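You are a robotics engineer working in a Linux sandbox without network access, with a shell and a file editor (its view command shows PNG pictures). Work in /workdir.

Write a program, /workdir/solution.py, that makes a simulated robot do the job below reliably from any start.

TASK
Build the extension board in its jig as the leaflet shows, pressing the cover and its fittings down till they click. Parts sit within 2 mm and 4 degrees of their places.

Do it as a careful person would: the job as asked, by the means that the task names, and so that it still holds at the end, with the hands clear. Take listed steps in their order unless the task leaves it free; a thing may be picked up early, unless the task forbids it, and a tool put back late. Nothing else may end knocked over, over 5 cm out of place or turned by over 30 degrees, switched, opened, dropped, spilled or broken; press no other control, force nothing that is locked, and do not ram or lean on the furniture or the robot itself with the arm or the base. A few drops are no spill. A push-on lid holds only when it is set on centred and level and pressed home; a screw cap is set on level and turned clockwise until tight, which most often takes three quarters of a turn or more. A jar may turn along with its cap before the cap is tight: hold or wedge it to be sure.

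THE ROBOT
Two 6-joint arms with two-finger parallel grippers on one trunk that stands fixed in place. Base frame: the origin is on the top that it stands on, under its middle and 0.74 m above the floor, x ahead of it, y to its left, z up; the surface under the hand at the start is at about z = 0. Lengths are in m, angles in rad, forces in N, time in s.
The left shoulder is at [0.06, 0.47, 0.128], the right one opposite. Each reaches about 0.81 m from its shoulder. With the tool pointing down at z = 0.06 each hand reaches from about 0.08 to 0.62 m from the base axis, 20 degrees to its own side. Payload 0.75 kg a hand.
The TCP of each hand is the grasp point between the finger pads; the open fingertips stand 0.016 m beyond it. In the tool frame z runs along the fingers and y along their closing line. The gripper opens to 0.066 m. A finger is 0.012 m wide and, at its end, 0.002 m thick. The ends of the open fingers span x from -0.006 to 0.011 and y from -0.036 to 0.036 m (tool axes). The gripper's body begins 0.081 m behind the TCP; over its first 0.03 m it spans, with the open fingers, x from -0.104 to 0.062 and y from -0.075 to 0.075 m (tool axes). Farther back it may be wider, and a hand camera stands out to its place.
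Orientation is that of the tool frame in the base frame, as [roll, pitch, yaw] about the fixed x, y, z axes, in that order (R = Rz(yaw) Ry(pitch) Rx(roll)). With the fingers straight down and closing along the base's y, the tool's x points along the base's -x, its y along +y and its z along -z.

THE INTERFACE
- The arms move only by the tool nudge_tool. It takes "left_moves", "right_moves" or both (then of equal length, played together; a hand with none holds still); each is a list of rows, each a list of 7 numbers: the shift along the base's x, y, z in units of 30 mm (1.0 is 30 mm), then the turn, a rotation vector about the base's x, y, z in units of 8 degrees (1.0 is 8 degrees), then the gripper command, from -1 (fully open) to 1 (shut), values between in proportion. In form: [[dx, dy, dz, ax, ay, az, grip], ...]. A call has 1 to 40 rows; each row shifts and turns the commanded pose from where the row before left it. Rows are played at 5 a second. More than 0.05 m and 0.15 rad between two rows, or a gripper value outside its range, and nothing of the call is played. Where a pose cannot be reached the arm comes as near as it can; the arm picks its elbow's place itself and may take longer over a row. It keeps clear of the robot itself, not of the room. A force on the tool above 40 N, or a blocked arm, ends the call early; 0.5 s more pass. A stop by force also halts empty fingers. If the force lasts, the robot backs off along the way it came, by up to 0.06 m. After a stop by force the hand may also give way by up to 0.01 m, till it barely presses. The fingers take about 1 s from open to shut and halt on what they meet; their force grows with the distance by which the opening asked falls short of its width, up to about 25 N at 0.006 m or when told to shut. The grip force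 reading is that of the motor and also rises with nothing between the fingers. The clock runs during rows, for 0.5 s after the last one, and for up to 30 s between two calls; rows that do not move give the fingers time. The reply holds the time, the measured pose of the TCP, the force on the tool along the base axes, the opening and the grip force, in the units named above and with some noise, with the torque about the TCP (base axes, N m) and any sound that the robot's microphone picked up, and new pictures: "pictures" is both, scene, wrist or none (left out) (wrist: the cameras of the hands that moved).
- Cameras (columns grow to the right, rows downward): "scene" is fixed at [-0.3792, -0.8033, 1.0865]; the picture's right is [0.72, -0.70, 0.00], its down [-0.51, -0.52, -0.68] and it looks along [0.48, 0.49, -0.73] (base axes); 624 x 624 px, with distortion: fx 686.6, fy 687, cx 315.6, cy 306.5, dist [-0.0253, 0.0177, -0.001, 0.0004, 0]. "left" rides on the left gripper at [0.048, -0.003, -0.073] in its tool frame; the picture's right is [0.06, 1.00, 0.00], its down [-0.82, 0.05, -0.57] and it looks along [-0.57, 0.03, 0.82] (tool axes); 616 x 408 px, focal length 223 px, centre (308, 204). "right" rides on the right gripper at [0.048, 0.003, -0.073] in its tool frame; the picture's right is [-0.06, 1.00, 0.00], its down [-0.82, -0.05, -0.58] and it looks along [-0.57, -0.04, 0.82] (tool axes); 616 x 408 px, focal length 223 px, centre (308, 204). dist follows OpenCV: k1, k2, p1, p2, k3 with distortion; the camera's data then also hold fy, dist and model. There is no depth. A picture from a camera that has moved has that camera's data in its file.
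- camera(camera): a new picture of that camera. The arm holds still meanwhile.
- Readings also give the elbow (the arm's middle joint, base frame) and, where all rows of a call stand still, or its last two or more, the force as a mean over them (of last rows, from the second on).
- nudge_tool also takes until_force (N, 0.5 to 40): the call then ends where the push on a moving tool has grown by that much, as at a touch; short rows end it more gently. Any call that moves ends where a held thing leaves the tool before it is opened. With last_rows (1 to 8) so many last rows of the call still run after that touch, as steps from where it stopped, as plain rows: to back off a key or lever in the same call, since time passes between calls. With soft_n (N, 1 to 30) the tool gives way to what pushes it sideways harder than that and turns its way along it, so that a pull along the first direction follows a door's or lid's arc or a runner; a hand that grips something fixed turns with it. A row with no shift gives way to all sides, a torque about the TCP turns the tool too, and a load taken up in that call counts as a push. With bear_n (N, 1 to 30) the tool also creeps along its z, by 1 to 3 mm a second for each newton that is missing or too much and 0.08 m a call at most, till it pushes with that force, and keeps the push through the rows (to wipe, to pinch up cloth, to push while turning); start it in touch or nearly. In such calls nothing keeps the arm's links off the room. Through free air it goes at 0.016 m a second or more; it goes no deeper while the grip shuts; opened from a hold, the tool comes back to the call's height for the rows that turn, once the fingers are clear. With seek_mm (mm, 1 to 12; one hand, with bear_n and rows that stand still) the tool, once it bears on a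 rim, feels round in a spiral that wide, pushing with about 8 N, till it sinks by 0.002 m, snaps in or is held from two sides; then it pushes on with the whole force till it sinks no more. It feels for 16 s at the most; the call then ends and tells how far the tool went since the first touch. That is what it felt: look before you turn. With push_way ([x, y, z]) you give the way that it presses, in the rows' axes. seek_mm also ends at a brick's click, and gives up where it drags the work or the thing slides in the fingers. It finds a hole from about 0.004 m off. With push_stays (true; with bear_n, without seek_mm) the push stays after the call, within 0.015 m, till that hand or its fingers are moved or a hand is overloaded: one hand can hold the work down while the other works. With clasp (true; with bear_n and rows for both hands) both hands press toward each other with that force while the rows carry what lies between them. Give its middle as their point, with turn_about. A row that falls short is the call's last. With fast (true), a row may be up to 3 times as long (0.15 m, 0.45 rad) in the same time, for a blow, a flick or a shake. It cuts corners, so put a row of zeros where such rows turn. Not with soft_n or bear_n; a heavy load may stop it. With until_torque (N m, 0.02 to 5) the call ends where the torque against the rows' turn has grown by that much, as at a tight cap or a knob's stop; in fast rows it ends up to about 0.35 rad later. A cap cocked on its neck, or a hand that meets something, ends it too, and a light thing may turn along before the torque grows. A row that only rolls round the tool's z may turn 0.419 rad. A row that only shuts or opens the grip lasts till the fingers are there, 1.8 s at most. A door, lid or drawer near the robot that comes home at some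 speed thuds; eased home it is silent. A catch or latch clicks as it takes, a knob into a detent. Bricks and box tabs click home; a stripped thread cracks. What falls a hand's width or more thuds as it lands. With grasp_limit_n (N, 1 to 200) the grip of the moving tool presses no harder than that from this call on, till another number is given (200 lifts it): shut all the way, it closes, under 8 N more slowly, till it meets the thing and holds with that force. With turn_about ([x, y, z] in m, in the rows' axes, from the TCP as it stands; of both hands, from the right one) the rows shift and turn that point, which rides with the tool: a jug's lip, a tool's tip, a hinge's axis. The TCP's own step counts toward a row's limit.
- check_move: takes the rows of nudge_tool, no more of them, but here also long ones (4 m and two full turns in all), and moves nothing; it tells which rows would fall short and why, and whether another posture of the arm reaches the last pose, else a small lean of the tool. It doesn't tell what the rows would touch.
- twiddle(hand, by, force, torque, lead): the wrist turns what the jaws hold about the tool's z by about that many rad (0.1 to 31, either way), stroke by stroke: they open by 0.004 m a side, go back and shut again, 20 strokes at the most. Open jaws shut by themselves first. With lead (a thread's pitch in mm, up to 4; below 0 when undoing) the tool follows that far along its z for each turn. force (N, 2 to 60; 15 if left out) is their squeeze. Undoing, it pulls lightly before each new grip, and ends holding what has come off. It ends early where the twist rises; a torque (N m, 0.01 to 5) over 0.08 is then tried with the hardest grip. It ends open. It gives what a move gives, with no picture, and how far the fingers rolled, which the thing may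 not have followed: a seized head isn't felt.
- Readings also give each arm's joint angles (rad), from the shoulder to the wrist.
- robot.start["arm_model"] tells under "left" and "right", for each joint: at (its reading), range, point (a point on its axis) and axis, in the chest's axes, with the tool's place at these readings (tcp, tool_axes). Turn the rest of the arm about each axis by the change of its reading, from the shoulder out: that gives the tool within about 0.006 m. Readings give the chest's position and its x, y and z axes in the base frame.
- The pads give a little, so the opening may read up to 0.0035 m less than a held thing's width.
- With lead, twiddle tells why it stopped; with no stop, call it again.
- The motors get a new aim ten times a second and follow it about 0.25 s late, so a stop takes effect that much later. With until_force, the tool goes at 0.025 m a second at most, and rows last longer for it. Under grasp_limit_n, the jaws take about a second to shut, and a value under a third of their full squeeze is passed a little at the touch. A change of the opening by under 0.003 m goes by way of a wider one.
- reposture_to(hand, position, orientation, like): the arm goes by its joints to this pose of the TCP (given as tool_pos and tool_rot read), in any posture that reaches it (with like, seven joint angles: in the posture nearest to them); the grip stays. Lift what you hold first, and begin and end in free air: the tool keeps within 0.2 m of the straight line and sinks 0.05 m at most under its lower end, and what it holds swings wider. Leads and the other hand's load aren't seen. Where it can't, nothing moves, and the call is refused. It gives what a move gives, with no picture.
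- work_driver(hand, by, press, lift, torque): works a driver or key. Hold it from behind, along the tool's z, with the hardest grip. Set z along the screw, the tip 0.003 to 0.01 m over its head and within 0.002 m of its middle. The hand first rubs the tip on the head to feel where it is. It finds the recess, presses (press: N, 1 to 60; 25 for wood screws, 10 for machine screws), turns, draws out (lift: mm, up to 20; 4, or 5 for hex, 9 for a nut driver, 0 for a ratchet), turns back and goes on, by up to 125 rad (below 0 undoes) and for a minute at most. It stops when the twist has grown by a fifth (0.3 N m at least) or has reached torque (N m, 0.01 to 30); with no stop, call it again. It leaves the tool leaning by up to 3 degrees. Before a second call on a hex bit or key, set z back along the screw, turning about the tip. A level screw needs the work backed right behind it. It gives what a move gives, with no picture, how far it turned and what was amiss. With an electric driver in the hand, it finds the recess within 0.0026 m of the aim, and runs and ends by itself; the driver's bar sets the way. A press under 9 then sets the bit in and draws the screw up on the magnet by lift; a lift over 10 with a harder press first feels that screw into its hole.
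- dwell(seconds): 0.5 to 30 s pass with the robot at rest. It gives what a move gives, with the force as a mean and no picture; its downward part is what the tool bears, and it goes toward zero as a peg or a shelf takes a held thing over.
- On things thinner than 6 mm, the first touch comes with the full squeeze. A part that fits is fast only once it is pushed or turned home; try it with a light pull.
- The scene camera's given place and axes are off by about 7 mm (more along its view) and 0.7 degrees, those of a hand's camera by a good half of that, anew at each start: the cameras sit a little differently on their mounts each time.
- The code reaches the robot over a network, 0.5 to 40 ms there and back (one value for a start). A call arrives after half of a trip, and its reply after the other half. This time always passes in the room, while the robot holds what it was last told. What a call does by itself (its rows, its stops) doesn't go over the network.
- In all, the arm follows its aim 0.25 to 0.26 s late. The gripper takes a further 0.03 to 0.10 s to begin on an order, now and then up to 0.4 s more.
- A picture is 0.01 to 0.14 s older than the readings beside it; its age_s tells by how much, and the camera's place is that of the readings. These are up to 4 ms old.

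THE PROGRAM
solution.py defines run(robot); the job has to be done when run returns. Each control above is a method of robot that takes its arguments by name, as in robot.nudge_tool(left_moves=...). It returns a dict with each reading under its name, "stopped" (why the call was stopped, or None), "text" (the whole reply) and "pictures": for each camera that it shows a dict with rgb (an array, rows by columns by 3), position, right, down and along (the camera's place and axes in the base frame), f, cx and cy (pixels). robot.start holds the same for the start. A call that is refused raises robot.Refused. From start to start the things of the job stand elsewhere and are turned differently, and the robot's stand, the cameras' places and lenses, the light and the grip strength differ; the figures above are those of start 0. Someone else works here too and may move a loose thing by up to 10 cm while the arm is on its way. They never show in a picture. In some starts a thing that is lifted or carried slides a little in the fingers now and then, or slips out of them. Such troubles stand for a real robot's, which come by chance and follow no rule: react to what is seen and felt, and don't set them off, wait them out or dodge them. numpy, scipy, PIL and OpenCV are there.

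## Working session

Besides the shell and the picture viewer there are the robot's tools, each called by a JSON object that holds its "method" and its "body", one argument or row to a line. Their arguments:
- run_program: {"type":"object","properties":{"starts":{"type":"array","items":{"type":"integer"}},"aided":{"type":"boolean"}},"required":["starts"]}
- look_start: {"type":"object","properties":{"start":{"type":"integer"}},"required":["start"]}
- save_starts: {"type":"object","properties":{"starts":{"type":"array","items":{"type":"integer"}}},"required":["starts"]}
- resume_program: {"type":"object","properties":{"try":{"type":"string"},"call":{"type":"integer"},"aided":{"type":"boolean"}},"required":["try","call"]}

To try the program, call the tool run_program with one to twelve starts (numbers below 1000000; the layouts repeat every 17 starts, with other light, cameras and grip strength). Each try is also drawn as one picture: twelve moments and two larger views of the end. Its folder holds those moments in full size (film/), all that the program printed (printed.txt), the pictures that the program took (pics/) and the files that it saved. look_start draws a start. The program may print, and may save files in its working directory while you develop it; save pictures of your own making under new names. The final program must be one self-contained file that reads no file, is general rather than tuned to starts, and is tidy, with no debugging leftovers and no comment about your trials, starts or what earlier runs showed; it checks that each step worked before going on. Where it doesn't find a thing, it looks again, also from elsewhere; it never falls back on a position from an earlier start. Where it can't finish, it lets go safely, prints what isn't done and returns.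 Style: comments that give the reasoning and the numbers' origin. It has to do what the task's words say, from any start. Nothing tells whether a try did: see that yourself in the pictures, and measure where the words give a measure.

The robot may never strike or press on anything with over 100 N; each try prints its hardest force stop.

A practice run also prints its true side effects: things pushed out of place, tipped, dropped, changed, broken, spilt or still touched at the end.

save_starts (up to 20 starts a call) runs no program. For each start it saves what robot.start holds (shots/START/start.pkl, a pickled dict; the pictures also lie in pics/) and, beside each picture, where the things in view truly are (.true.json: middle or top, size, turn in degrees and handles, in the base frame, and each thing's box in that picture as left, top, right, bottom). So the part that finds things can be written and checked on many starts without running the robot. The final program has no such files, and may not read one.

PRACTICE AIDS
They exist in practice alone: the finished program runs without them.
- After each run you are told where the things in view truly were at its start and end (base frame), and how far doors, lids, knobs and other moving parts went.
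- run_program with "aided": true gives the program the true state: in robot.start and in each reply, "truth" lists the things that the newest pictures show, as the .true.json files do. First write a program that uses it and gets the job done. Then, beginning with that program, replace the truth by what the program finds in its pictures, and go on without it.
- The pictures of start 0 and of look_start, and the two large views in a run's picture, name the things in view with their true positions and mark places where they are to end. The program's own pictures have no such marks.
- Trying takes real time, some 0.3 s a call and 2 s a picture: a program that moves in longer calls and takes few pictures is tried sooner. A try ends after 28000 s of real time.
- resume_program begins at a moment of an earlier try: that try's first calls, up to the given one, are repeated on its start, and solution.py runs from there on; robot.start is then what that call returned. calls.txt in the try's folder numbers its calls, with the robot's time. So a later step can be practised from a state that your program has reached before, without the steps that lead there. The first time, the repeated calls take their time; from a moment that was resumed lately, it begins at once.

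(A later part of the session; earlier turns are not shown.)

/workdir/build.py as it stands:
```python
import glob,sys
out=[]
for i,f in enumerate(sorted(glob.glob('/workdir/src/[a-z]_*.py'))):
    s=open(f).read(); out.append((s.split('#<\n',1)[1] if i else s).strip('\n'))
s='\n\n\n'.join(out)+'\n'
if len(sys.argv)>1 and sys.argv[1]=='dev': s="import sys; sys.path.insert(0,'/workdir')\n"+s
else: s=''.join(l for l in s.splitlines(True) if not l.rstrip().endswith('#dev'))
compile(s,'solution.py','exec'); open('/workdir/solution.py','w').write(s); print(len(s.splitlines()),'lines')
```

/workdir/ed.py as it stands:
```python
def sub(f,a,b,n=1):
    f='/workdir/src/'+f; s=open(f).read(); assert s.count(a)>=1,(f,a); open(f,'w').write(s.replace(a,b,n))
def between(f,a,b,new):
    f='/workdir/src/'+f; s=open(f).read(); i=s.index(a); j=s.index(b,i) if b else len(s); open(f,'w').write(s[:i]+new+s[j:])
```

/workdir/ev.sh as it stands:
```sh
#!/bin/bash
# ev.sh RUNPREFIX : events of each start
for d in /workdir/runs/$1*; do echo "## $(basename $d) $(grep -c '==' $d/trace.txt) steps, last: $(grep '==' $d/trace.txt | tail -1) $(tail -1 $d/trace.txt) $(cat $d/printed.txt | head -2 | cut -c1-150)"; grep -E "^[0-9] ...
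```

```bash
cd /workdir && awk '$1<=118' runs/021_start19/trace.txt | grep -E " (hand|truth|EV|grasp|over|in|==|seat|plan) " | sed -n 14,60p | cut -c1-130; awk '$1>=112 && $1<=122' runs/021_start19/trace.txt | cut -c1-130 | grep -v -E "reject|board"
```

```text
38 truth [1.4 7.4 0.7 -0.1 0.0 0.4]
43 over [-0.2 -0.3 11.0 -0.1 0.0 -0.0]
47 in [1.9 0.6 4.2 0.2 -0.6 0.0] ()
48 EV seek and): it sank and bears again, or is (0.00 -0.00 -0.00)
48 in [2.8 0.4 0.3 -1.4 -0.4 -0.0] ()
49 hand 0.34 0.35 450 [-0.1 -0.0 0.2 -0.1 0.4 -0.1] [-0.9 -0.5 -1.5 -0.5 -0.4 0.2] 57.20
49 truth [1.8 6.6 -0.2 0.2 1.0 1.6]
51 EV adrift [-1.4 15.5 11.5 2.1 6.9 -3.1]
51 seat shell 0.47 0.46 450 [0.4 -0.1 -0.2 -0.2 0.0 0.0] [1.8 -0.1 -0.1 -0.6 0.5 -0.0]
51 truth [1.6 5.4 0.3 0.2 0.0 0.7]
51 == red strip 182.40
51 plan red strip right 0.30 20 [367.8 -497.5 0.0] [42.0 0.0 -30.0 0.0 0.0 0.0] [283.2 -10.9 13.9]
53 plan red strip right -0.70 20 [370.2 -493.9 0.0] [42.0 0.0 -30.0 0.0 0.0 0.0] [283.2 -10.9 13.9]
54 plan red strip right -0.70 20 [369.3 -492.4 -0.0] [42.0 0.0 -30.0 0.0 0.0 0.0] [283.2 -10.9 13.9]
58 grasp 6.80 [1.0 0.8 0.5 0.2 0.2 0.0] -2.58
58 hand 0.32 0.38 412 [0.3 -0.4 -0.2 0.0 0.2 0.0] [0.2 -0.4 -0.0 0.0 0.9 0.0] 6.80
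58 truth [-1.0 3.0 3.3 -0.3 0.0 0.3]
59 hand 0.36 0.35 450 [0.0 -0.1 -0.3 0.0 0.3 -0.1] [-0.0 -0.1 0.1 0.1 1.1 -0.1] 6.80
59 truth [-1.4 2.9 3.4 -0.1 0.0 0.9]
60 hand 0.26 0.33 450 [-0.4 0.1 -0.2 -0.3 -0.1 -0.0] [-0.4 -0.2 -12.1 0.4 2.8 -0.1] 6.80
60 truth [3.8 2.6 -5.3 -0.1 4.0 0.9]
61 hand 0.31 0.39 411 [-0.7 0.4 -0.0 0.1 -0.1 0.1] [-0.4 0.4 -5.4 0.8 -0.8 0.1] 6.80
61 truth [1.4 1.7 -5.6 -0.0 5.0 0.8]
66 over [0.4 0.2 9.8 -0.1 -0.2 -0.3]
70 in [-1.3 -1.4 -0.2 0.1 0.3 -0.1] ()
71 hand 0.22 0.31 375 [0.4 -0.4 -0.1 0.0 0.2 -0.4] [-2.4 0.8 7.4 1.5 -2.5 0.3] 6.80
71 truth [1.9 1.0 -0.5 -0.1 1.0 1.0]
73 seat red strip 0.35 0.38 450 [-0.2 0.3 1.2 1.1 -0.0 0.2] [-0.3 0.5 1.9 1.9 0.1 0.2]
73 truth [0.6 3.1 0.4 -0.2 0.0 0.1]
73 == green strip 188.80
73 plan green strip right 0.23 20 [364.8 -282.5 5.0] [4.0 0.0 -30.0 -0.0 -0.0 -180.0] [299.4 -9.0 14.1]
74 plan green strip right -0.77 20 [366.2 -278.9 5.0] [4.0 0.0 -30.0 -0.0 -0.0 -180.0] [300.9 -8.8 14.0]
75 plan green strip right -0.77 20 [366.2 -278.1 5.0] [4.0 0.0 -30.0 -0.0 -0.0 -180.0] [300.9 -8.8 14.0]
80 grasp 6.80 [0.2 1.2 0.1 -0.2 -0.2 0.1] -0.38
80 hand 0.28 0.28 429 [0.1 -0.1 -0.0 0.0 -0.1 0.1] [0.3 -0.1 0.4 0.2 -0.3 0.1] 6.80
80 truth [-2.8 2.9 -0.1 -0.4 0.0 0.2]
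81 hand 0.24 0.24 434 [-0.3 0.1 -0.0 0.0 0.2 -0.1] [-3.4 0.1 -4.8 0.1 2.7 -0.1] 6.80
81 truth [-3.1 2.8 0.1 -0.1 0.0 0.5]
82 hand 0.40 0.45 432 [-0.9 0.1 -0.2 0.1 0.1 -0.0] [-4.0 0.2 -6.2 0.1 3.5 -0.0] 6.80
82 truth [-0.0 2.0 -1.5 -0.2 0.0 0.3]
83 hand 0.36 0.31 429 [0.1 0.1 -0.1 0.1 0.1 -0.1] [-1.6 0.2 -3.2 0.3 4.8 -0.1] 6.80
83 truth [0.3 2.1 -1.5 -0.0 0.0 0.3]
89 over [-0.2 -0.4 10.2 -0.1 -0.2 -0.0]
92 in [-1.0 -0.6 2.3 0.2 0.3 0.0] ()
93 hand 0.34 0.30 432 [0.5 -0.0 -0.2 0.2 0.1 0.2] [-1.4 0.1 1.7 0.6 7.6 0.1] 6.80
93 truth [-0.3 2.2 -0.8 -0.4 1.0 0.9]
95 seat green strip 0.39 0.39 441 [0.1 -0.4 -0.1 -0.3 0.5 0.4] [-0.8 -0.6 -1.8 -1.3 1.9 0.5]
112 in [-0.8 -0.6 0.4 0.1 0.3 0.3] ()
113 hand 0.16 0.29 351 [-0.8 0.4 0.1 0.2 0.2 -0.3] [-3.8 0.6 19.9 0.7 12.6 -0.7] 6.80
113 truth [0.3 5.4 4.0 -0.3 2.0 0.7]
115 reg 0.45 450 [-1.5 0.3 0.2 0.2 0.1 0.0]
115 seat black strip 0.32 0.32 299 [0.2 0.0 -1.0 -0.3 0.2 -0.0] [2.2 -0.0 -2.6 -0.6 0.3 -0.0]
115 truth [0.7 3.4 0.0 0.1 0.0 0.3]
115 == terminal block 188.80
115 plan terminal block left 1.16 30 [199.4 77.8 0.0] [0.0 -4.0 -25.0 0.0 0.0 90.0] [299.6 113.7 14.6]
117 reg 0.33 450 [-0.3 0.2 -0.7 -0.1 0.1 -0.0]
117 EV setback terminal block hover the terminal block is not where it was
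117 == terminal block 331.10
119 reg 0.38 450 [0.0 -0.3 -0.0 -0.2 -0.1 -0.1]
120 reg 0.48 450 [-1.3 2.0 0.5 0.3 0.1 0.1]
120 fit strip stand 0 0.69 0.43 321 81.17 [327.9 -282.5 0.0]
120 fit cover 0 0.86 0.60 260 20.79 [434.8 -30.9 0.0]
120 fit terminal block 0 0.60 0.31 95 3.06 [200.1 77.0 0.0]
120 new terminal block 0 0.96 [200.2 77.8 0.2]
120 plan terminal block left 1.16 30 [200.1 77.8 0.0] [-0.0 4.0 -25.0 0.0 0.0 -90.0] [298.0 112.1 14.0]
121 reg 0.37 450 [0.4 -1.0 1.5 -0.1 -0.4 -0.2]
121 EV setback terminal block hover the terminal block is not where it was
121 == terminal block 345.30
```

```bash
cd /workdir && awk '$1<=117' runs/021_start20/trace.txt | grep -E " (hand|truth|EV|grasp|over|in|==|seat|reg) " | sed -n 8,62p | cut -c1-130
```

```text
25 reg 0.60 108 [0.6 0.6 -1.2 0.2 -0.0 0.0]
26 reg 0.51 273 [-0.5 0.7 0.0 0.1 0.1 -0.0]
28 reg 0.00 0 [0.0 0.0 0.0 0.0 0.0 0.0]
29 reg 0.51 156 [-0.2 -0.0 -0.8 0.1 0.0 -0.0]
30 reg 0.00 0 [0.0 0.0 0.0 0.0 0.0 0.0]
30 == shell 161.70
36 EV setback shell descend the fingers do not get down beside the shell
36 == shell 181.30
48 grasp 57.00 [1.3 -1.0 0.7 0.0 -0.2 0.1] 0.00
48 hand 0.26 0.26 450 [0.2 0.1 -0.3 -0.3 -0.1 -0.2] [4.9 -0.1 -0.6 -1.1 0.6 -0.2] 57.00
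48 truth [-8.9 86.8 0.3 0.8 0.0 0.4]
49 hand 0.27 0.27 450 [-0.1 0.0 -0.1 -0.0 0.2 0.0] [3.7 -0.0 -0.6 -0.3 0.9 0.0] 57.00
49 truth [-8.2 86.6 -0.0 0.8 0.0 0.7]
50 hand 0.29 0.28 450 [-0.1 -0.0 0.0 -0.3 0.2 0.1] [-0.3 -0.2 -0.3 -0.8 0.8 -0.0] 57.00
50 truth [-1.4 86.4 -0.2 0.7 1.0 0.5]
50 reg 0.69 212 [0.5 0.4 -0.4 0.1 -0.1 0.0]
51 hand 0.29 0.28 450 [0.0 -0.1 0.0 -0.2 0.1 0.0] [-4.5 -0.2 -0.2 -0.6 0.6 -0.1] 57.00
51 truth [-0.3 85.9 -0.3 0.8 1.0 0.2]
51 reg 0.66 255 [-0.2 0.3 -0.4 0.0 -0.0 0.1]
55 over [-0.3 0.2 10.9 0.1 -0.0 0.1]
59 in [-1.0 0.6 2.4 0.2 -0.2 -0.0] ()
60 hand 0.26 0.29 450 [-0.3 -0.3 -0.4 -0.3 0.8 0.8] [4.9 -0.7 -2.1 -1.3 2.6 0.4] 57.00
60 truth [-0.2 85.5 4.3 0.2 3.0 0.6]
62 reg 0.37 450 [0.3 0.0 0.0 -0.1 -0.1 0.1]
62 seat shell 0.33 0.38 450 [0.0 0.1 1.0 -0.2 1.0 0.0] [-6.4 0.0 1.2 -0.8 3.6 -0.3]
62 truth [0.2 87.1 5.5 0.6 3.0 0.3]
62 == red strip 231.60
63 reg 0.00 0 [0.0 0.0 0.0 0.0 0.0 0.0]
64 reg 0.16 336 [-1.1 1.6 2.8 0.1 -0.4 0.7]
65 reg 0.34 450 [-0.2 -0.6 -0.5 0.2 0.0 0.0]
67 reg 0.00 0 [0.0 0.0 0.0 0.0 0.0 0.0]
69 reg 0.00 0 [0.0 0.0 0.0 0.0 0.0 0.0]
70 reg 0.32 297 [-0.1 -1.9 1.6 -0.1 0.2 0.1]
71 reg 0.22 450 [1.6 0.5 0.1 0.1 -0.0 -0.1]
77 grasp 6.90 [-0.2 0.1 0.9 -0.2 0.3 0.4] 0.00
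77 hand 0.18 0.18 285 [0.2 0.1 -0.1 0.0 -0.0 0.4] [-0.2 0.1 -0.9 0.1 0.2 0.4] 6.90
77 truth [6.5 6.9 -2.3 1.6 0.0 1.2]
78 hand 0.22 0.24 288 [0.3 0.2 0.0 0.1 -0.3 0.4] [-3.3 0.3 -7.6 -0.1 1.4 0.4] 6.90
78 truth [6.6 6.3 -1.5 1.6 0.0 1.2]
79 hand 0.28 0.40 289 [-0.6 0.3 -0.1 0.1 0.1 0.2] [-4.4 0.1 -11.2 -0.3 3.0 0.2] 6.90
79 EV slid
79 truth [-2.0 1.4 10.0 0.7 0.0 2.8]
79 reg 0.35 450 [1.2 2.5 -1.3 -0.0 -0.3 -0.3]
80 hand 0.43 0.44 287 [-0.2 -0.2 0.1 0.0 -0.1 -0.3] [-0.3 -0.2 0.6 0.0 -0.7 -0.3] 6.90
80 truth [0.0 0.8 9.1 0.8 3.0 0.3]
80 reg 0.34 450 [0.3 1.0 -0.5 0.1 -0.1 -0.1]
86 over [0.1 0.0 8.9 -0.1 -0.0 -0.0]
90 in [0.6 -0.1 -0.1 0.0 -0.1 -0.0] ()
91 hand 0.29 0.31 294 [-0.1 -0.1 0.2 0.1 -0.1 0.1] [2.9 -0.3 8.8 -0.2 -3.5 -0.2] 6.90
91 truth [0.9 0.7 8.6 1.5 3.0 0.4]
93 reg 0.29 450 [0.8 0.4 -0.6 0.5 -0.1 -0.0]
93 seat red strip 0.34 0.35 296 [1.0 -0.2 -0.1 0.2 0.0 0.4] [2.5 -0.2 3.1 0.1 -1.0 0.4]
93 truth [0.7 0.3 8.7 0.5 3.0 0.1]
93 == green strip 257.30
102 grasp 6.90 [-0.5 0.7 0.3 0.2 -0.1 -0.2] 0.80
```

```bash
cd /workdir && wc -l src/* && cat build.py && cat ed.py && cat ev.sh && cat dev.py
```

```text
      0 src/__pycache__
     75 src/a_geom.py
     84 src/b_mesh.py
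    188 src/c_models.py
    247 src/d_vision.py
     38 src/e_kinematics.py
    216 src/f_arm.py
     70 src/g_calibration.py
    272 src/h_room.py
    205 src/i_search.py
    263 src/j_lookout.py
    417 src/k_job.py
   2075 totalwc: src/__pycache__: Is a directory
```

```bash
cd /workdir && cat src/a_geom* src/b_mesh* src/c_models*
```

```text
import collections
import functools
import itertools

import cv2
import numpy as np
from scipy import ndimage
from scipy.spatial.transform import Rotation

from dev import trace, tw, truth_of  #dev
DEG = np.pi / 180


# ---------------------------------------------------------------------------------------------
# Poses: 4 x 4 matrices in mm. A twist is [shift in mm, rotation vector in rad].
# ---------------------------------------------------------------------------------------------

def rot(vector):
    return cv2.Rodrigues(np.array(vector, float))[0]


def pose(place=(0, 0, 0), turn=None):
    T = np.eye(4)
    T[:3, 3] = place
    if turn is not None:
        T[:3, :3] = turn
    return T


def flat(x, y, z=0.0, yaw=0.0):
    return pose((x, y, z), rot((0, 0, yaw)))


def inv(T):
    return pose(-T[:3, :3].T @ T[:3, 3], T[:3, :3].T)


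def carry(T, points):
    return np.asarray(points, float) @ T[:3, :3].T + T[:3, 3]


def rotvec(R):
    return Rotation.from_matrix(R).as_rotvec()


def from_twist(twist):
    return pose(twist[:3], rot(twist[3:6]))


def to_twist(T):
    return np.r_[T[:3, 3], rotvec(T[:3, :3])]


def adjoint(T):
    """Turns a twist given in the frame T into the same motion in T's parent frame."""
    A = np.kron(np.eye(2), T[:3, :3])
    A[:3, 3:] = np.cross(T[:3, 3], T[:3, :3], axisb=0, axisc=0)
    return A


def yaw_of(T):
    return np.arctan2(T[1, 0] - T[0, 1], T[0, 0] + T[1, 1])


def tilt_of(T):
    return np.arccos(np.clip(T[2, 2], -1, 1))


def wrap(angle):
    return (angle + np.pi) % (2 * np.pi) - np.pi


def spread(shift, turn):
    """Covariance of a twist from standard deviations in mm and degrees."""
    return np.diag(np.r_[np.broadcast_to(shift, 3), np.broadcast_to(turn, 3) * DEG] ** 2)
from a_geom import *
#<
# ---------------------------------------------------------------------------------------------
# Meshes
# ---------------------------------------------------------------------------------------------

def oblong(length, width, z, x=0.0, y=0.0, radius=0.0):
    """A level, anticlockwise outline; rounded corners get two facets each."""
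    points = []
    for quarter, (sx, sy) in enumerate(((1, 1), (-1, 1), (-1, -1), (1, -1))):
        for angle in (np.array([0, 0.5, 1]) + quarter) * np.pi / 2 if radius else [0]:
            points.append([x + sx * (length / 2 - radius) + radius * np.cos(angle),
                           y + sy * (width / 2 - radius) + radius * np.sin(angle), z])
    return np.array(points)


def circle(radius, z, x=0.0, y=0.0, sides=16):
    angles = np.arange(sides) * 2 * np.pi / sides
    radius = radius * (1 + (np.pi / sides) ** 2 / 3)  # gives the polygon the circle's area
    return np.c_[x + radius * np.cos(angles), y + radius * np.sin(angles), np.full(sides, z)]


class Mesh:
    """Convex coloured faces, some with convex holes, their edges, and a box round each solid."""

    def __init__(self):
        self.faces, self.colours, self.blocks = [], [], []

    def face(self, outline, colour, holes=()):
        self.faces.append([np.asarray(outline, float), *holes])
        self.colours.append(colour)

    def skin(self, rings, colour):
        """Walls between outlines. Going upward they face out, going downward they line a hole."""
        for low, high in zip(rings, rings[1:]):
            for i in range(len(low)):
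                self.face([low[i - 1], low[i], high[i], high[i - 1]], colour)

    def solid(self, rings, colour, holes=()):
        self.face(rings[0][::-1], colour)
        self.skin(rings, colour)
        self.face(rings[-1], colour, holes)
        self.blocks.append((np.vstack(rings).min(0), np.vstack(rings).max(0)))

    def mark(self, outline, colour):
        """A flat patch of colour. Its outline is returned, to be cut out of the face round it."""
        self.face(outline, colour)
        return outline

    def pit(self, outline, depth, wall, floor=None):
        """Lines a hole. Its outline is returned, to be cut out of the face round it."""
        self.skin([outline, outline - [0, 0, depth]], wall)
        if floor is not None:
            self.face(outline - [0, 0, depth], floor)
        return outline

    def box(self, length, width, bottom, top, colour, x=0.0, y=0.0):
        self.solid([oblong(length, width, z, x, y) for z in (bottom, top)], colour)

    def done(self):
        self.colours = np.array(self.colours, float)
        outlines = [rings[0] for rings in self.faces]
        normals = np.array([np.cross(o, np.roll(o, -1, 0)).sum(0) for o in outlines])
        self.normals = normals / np.linalg.norm(normals, axis=1)[:, None]
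        self.anchors = np.array([o[0] for o in outlines])
        rings = [ring for face in self.faces for ring in face]
        self.corners = np.vstack(rings)
        self.successors = np.vstack([np.roll(ring, -1, 0) for ring in rings])
        bounds = np.cumsum([0] + [len(ring) for ring in rings])
        spans = iter(zip(bounds, bounds[1:]))
        self.spans = [[slice(*next(spans)) for _ in face] for face in self.faces]
        self.starts = np.array([span[0].start for span in self.spans])
        shared = {}
        for f, span in enumerate(self.spans):
            for i in range(span[0].start, span[-1].stop):
                ends = (tuple(self.corners[i].round(3)), tuple(self.successors[i].round(3)))
                shared.setdefault(frozenset(ends), []).append((i, f))
        self.edges = np.array([users[0][0] for users in shared.values()])
        self.sides = np.array([(users[0][1], users[-1][1]) for users in shared.values()])
        a, b = self.sides.T
        self.sharp = ((a == b) | ((self.normals[a] * self.normals[b]).sum(1) < 0.8)
                      | (self.colours[a] != self.colours[b]).any(1))
        self.low, self.high = self.corners.min(0), self.corners.max(0)
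        return self
from b_mesh import *
#<
# ---------------------------------------------------------------------------------------------
# The things of the job. Each frame lies in the middle of the foot. On the board, x runs from the
# inlet to the far end and y away from the robot, as in the leaflet's view from above. Sizes are
# the parts' own, in mm. Colours are those of level faces beside a table that looks like TABLE.
# ---------------------------------------------------------------------------------------------

TABLE, WOOD, DARK = np.array([110, 140, 110]), np.array([160, 105, 52]), np.array([50, 48, 46])
WHITE, BLUE, RED = np.array([250, 248, 232]), np.array([84, 168, 235]), np.array([205, 52, 42])
GREEN, BRASS, STEEL = np.array([55, 150, 75]), np.array([110, 85, 22]), np.array([140, 155, 132])
ORANGE, YELLOW = np.array([245, 133, 45]), np.array([230, 185, 37])

JIG_TOP, SHELL_TOP, COVER_TOP = 10, 22, 50   # heights over the table once assembled
RECESS, SLOT = 8, 7                          # depth of the shell's channels and of the stand's slots
CHANNELS = {"red": -16, "green": 0, "black": 16}
WINDOWS = (-39, 7, 53, 99)
STRIP_COLOURS = {"red": RED, "green": GREEN, "black": DARK}
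TABS = {"red": -46, "green": 0, "black": 46}
LEAFLET_LEAN = 30 * DEG


def jig_mesh():
    m, top = Mesh(), JIG_TOP
    label = m.mark(oblong(50, 12, top, -70, -44.2), RED)
    m.solid([oblong(329, 109.6, z, radius=2.6) for z in (0, top)], WOOD, [label])
    m.box(14, 24, top, top + 5.5, RED, -155.3)
    stop = ((top, 0), (top + 4, 0), (top + 8, 3))  # height, and set-back of the chamfered inner side
    for x, side in itertools.product((-108, 108), (-1, 1)):
        m.solid([oblong(24, 10 - c, z, x, side * (34.7 + c / 2)) for z, c in stop], DARK)
    for end, y, width in ((1, 0, 40), (-1, -21, 12), (-1, 21, 12)):
        m.solid([oblong(10 - c, width, z, end * (136.7 + c / 2), y) for z, c in stop], DARK)
    return m.done()


def shell_mesh():
    m = Mesh()
    holes = [m.pit(oblong(19.8, 33.4, 12, -92), RECESS, 0.8 * WHITE, 0.7 * WHITE)]
    for name, y in CHANNELS.items():
        holes.append(m.pit(oblong(177.4, 6.4, 12, 30, y), RECESS, 0.8 * WHITE, 0.58 * WHITE))
        holes.append(m.mark(oblong(9, 9, 12, -67.1, y), STRIP_COLOURS[name]))
    m.solid([oblong(262, 58, z, radius=3.2) for z in (0, 12)], WHITE, holes)
    m.box(3, 21.6, 2, 12, DARK, -132.5)
    for x, y in itertools.product((-124.7, 124.7), (-22.1, 22.1)):
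        m.solid([circle(r, z, x, y, 8) for r, z in ((2.8, 12), (2.8, 18.5), (1, 22))], WHITE)
    return m.done()


def cover_mesh():
    m = Mesh()
    holes = [oblong(35.2, 39.3, 28, x) for x in WINDOWS] + [oblong(15.2, 23.2, 28, -79)]
    holes += [circle(4.5, 28, -109, 13.5), circle(5.5, 28, -109, -13.5)]
    m.solid([oblong(262, 58, z, radius=3.4) for z in (0, 28)], BLUE,
            [m.pit(hole, 4, 0.5 * BLUE) for hole in holes])
    m.pit(oblong(252, 50, 24), 23.9, 0.25 * BLUE, 0.45 * TABLE)
    return m.done()


def strip_mesh(name):
    m = Mesh()
    m.box(176, 5.3, 0, 8, STRIP_COLOURS[name])
    m.box(174, 2.6, 8, 10.5, BRASS)
    for x in WINDOWS:
        m.box(9.5, 6, 8, 13.3, BRASS, x - 30)
    m.box(16, 8, 8, 23, STRIP_COLOURS[name], TABS[name])
    return m.done()


def terminal_mesh():
    m = Mesh()
    screws = [m.mark(circle(3, 19, x, y, 10), 1.45 * BRASS) for x in (-4.5, 4.5) for y in (-10, 0, 10)]
    m.solid([oblong(18, 32, z) for z in (0, 19)], ORANGE, screws)
    return m.done()


def socket_mesh():
    m = Mesh()
    holes = [m.mark(circle(r, 19, x, y, 12), 0.7 * DARK)
             for r, x, y in ((3.9, 0, 11.2), (2.9, -9.5, -11), (2.9, 9.5, -11))]
    m.box(34, 38, 0, 11, 0.6 * WHITE)
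    m.solid([oblong(39.6, 45.6, z, radius=2.5) for z in (11, 19)], WHITE, holes)
    return m.done()


def switch_mesh():
    m = Mesh()
    m.box(14, 22, 0, 11, DARK)
    m.box(19, 28, 11, 18.8, DARK)
    rocker = oblong(13, 20.7, 20.8)
    rocker[:, 2] += 1.2 * np.sign(rocker[:, 1])
    m.solid([oblong(13, 20.7, 18.8), rocker], RED)
    return m.done()


def turned_mesh(stem, head, colour):
    m = Mesh()
    m.solid([circle(stem, z) for z in (0, head[0][1])], STEEL)
    m.solid([circle(r, z) for r, z in head], colour)
    return m.done()


def stand_mesh():
    m = Mesh()
    slots = [m.pit(oblong(179.4, 7.2, 12, 0, y), SLOT, 0.7 * WOOD, 0.45 * WOOD) for y in (-33, 0, 33)]
    m.solid([oblong(200, 100, z, radius=3) for z in (0, 12)], WOOD, slots)
    return m.done()


def block_mesh():
    m = Mesh()
    holes = [m.mark(circle(5, 14, x, 0, 12), 0.25 * WOOD) for x in (-22, 22)]
    m.solid([oblong(90, 40, z, radius=3) for z in (0, 14)], WOOD, holes)
    return m.done()


def leaflet_mesh():
    """The easel's face with its two large drawings. Its frame lies in the middle of the front edge."""
    m = Mesh()

    def leaning(outline):
        return np.array([[x, y * np.sin(LEAFLET_LEAN), y * np.cos(LEAFLET_LEAN)] for x, y, *_ in outline])

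    jigs = leaning(oblong(181, 62, 0, 102, 47)), leaning([(-175, 60), (-52, 13), (-20, 36), (-150, 86)])
    boards = leaning(oblong(146, 35, 0, 102, 47)), leaning([(-152, 60), (-56, 27), (-41, 41), (-142, 79)])
    for jig, board in zip(jigs, boards):
        m.face(jig, 0.75 * WOOD, [m.mark(board, 0.7 * BLUE)])
    m.face(leaning(oblong(420, 306, 0, 0, 153)), 0.85 * WHITE, jigs)
    return m.done()


def finger_mesh(side):
    """A finger's blade in the tool's frame, with the inner side of its tip at y = 0."""
    m, rings = Mesh(), []
    for z, front, back, inner, outer in ((-43, 20.4, -22.3, 5.9, 27.5), (15, 9.0, -0.9, -0.1, 1.7)):
        ring = np.array([[front, outer, z], [back, outer, z], [back, inner, z], [front, inner, z]])
        rings.append((ring * [1, side, 1])[::side])
    m.solid(rings, 0.6 * DARK)
    m.done().sharp[:] = False  # its dark faces cannot be told apart: only the outline is of use
    return m


FINGERS = {side: finger_mesh(side) for side in (1, -1)}
FINGERTIP = np.array([4.0, 0, 15.5])  # midway between the middles of both tips, in the tool's frame


class Kind:
    """What is known about one sort of thing.

    grips: (turn of the closing line from the part's y, width there); grip_at: where the fingertips
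    go; slide: how far along x the grip may be moved; turns: turns about z that leave it the same;
    depth: how far it goes into its place; clicks: whether it has to be pressed home.
    """

    def __init__(self, name, mesh, grips=(), grip_at=(0, 0, 0), slide=0, turns=1, depth=0, clicks=False):
        self.name, self.mesh, self.grips, self.grip_at = name, mesh, grips, np.array(grip_at, float)
        self.slide, self.turns, self.depth, self.clicks = slide, turns, depth, clicks
        self.body = [(mesh, np.eye(4))]
        self.top = mesh.high[2]
        self.radius = np.linalg.norm(np.maximum(mesh.high, -mesh.low)[:2])


QUARTER = np.pi / 2
ROUND = 12  # a round part is tried at this many turns
JIG, LEAFLET = Kind("jig", jig_mesh()), Kind("leaflet", leaflet_mesh())
STAND, BLOCK = Kind("strip stand", stand_mesh(), turns=2), Kind("small parts stand", block_mesh(), turns=2)
# The fingertips stay 1 to 3 mm over whatever the part comes to rest in.
SHELL = Kind("shell", shell_mesh(), [(0, 58)], (0, 0, 3), slide=40, depth=8)
COVER = Kind("cover", cover_mesh(), [(0, 58)], (0, 0, 11), slide=40, depth=10, clicks=True)
STRIPS = {name: Kind(name + " strip", strip_mesh(name), [(0, 8)], (TABS[name], 0, 14.5),
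                     turns=1 if TABS[name] else 2, depth=RECESS) for name in CHANNELS}
TERMINAL = Kind("terminal block", terminal_mesh(), [(0, 32), (QUARTER, 18)], (0, 0, 9.5),
                turns=2, depth=RECESS)
SOCKET = Kind("socket", socket_mesh(), [(0, 46), (QUARTER, 40)], (0, 0, 11), depth=11, clicks=True)
SWITCH = Kind("switch", switch_mesh(), [(0, 28), (QUARTER, 19)], (0, 0, 11), depth=11, clicks=True)
LENS = Kind("pilot lens", turned_mesh(3.8, ((6, 9), (6, 18), (4, 20.7)), YELLOW),
            [(k * np.pi / 6, 12) for k in range(6)], (0, 0, 9), turns=ROUND, depth=9, clicks=True)
FUSE = Kind("fuse holder", turned_mesh(4.8, ((7, 9), (7, 21.3)), DARK),
            [(k * np.pi / 6, 14) for k in range(6)], (0, 0, 9), turns=ROUND, depth=9, clicks=True)

# The leaflet's steps in their order: each part with its place in the jig's frame.
STEPS = ([(SHELL, flat(0, 0, JIG_TOP))]
         + [(STRIPS[name], flat(30, y, SHELL_TOP - RECESS)) for name, y in CHANNELS.items()]
         + [(TERMINAL, flat(-92, 0, SHELL_TOP - RECESS)), (COVER, flat(0, 0, SHELL_TOP))]
         + [(kind, flat(x, y, COVER_TOP - kind.depth)) for kind, x, y in
            [(SOCKET, x, 0) for x in WINDOWS] + [(SWITCH, -79, 0), (LENS, -109, 13.5), (FUSE, -109, -13.5)]])
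# Large things are sought first, so that no piece of them is taken for a small one.
SOUGHT = (LEAFLET, JIG, STAND, COVER, SHELL, BLOCK, SOCKET, TERMINAL, *STRIPS.values(), SWITCH, LENS, FUSE)
COUNTS = {kind: len(WINDOWS) if kind is SOCKET else 1 for kind in SOUGHT}
```

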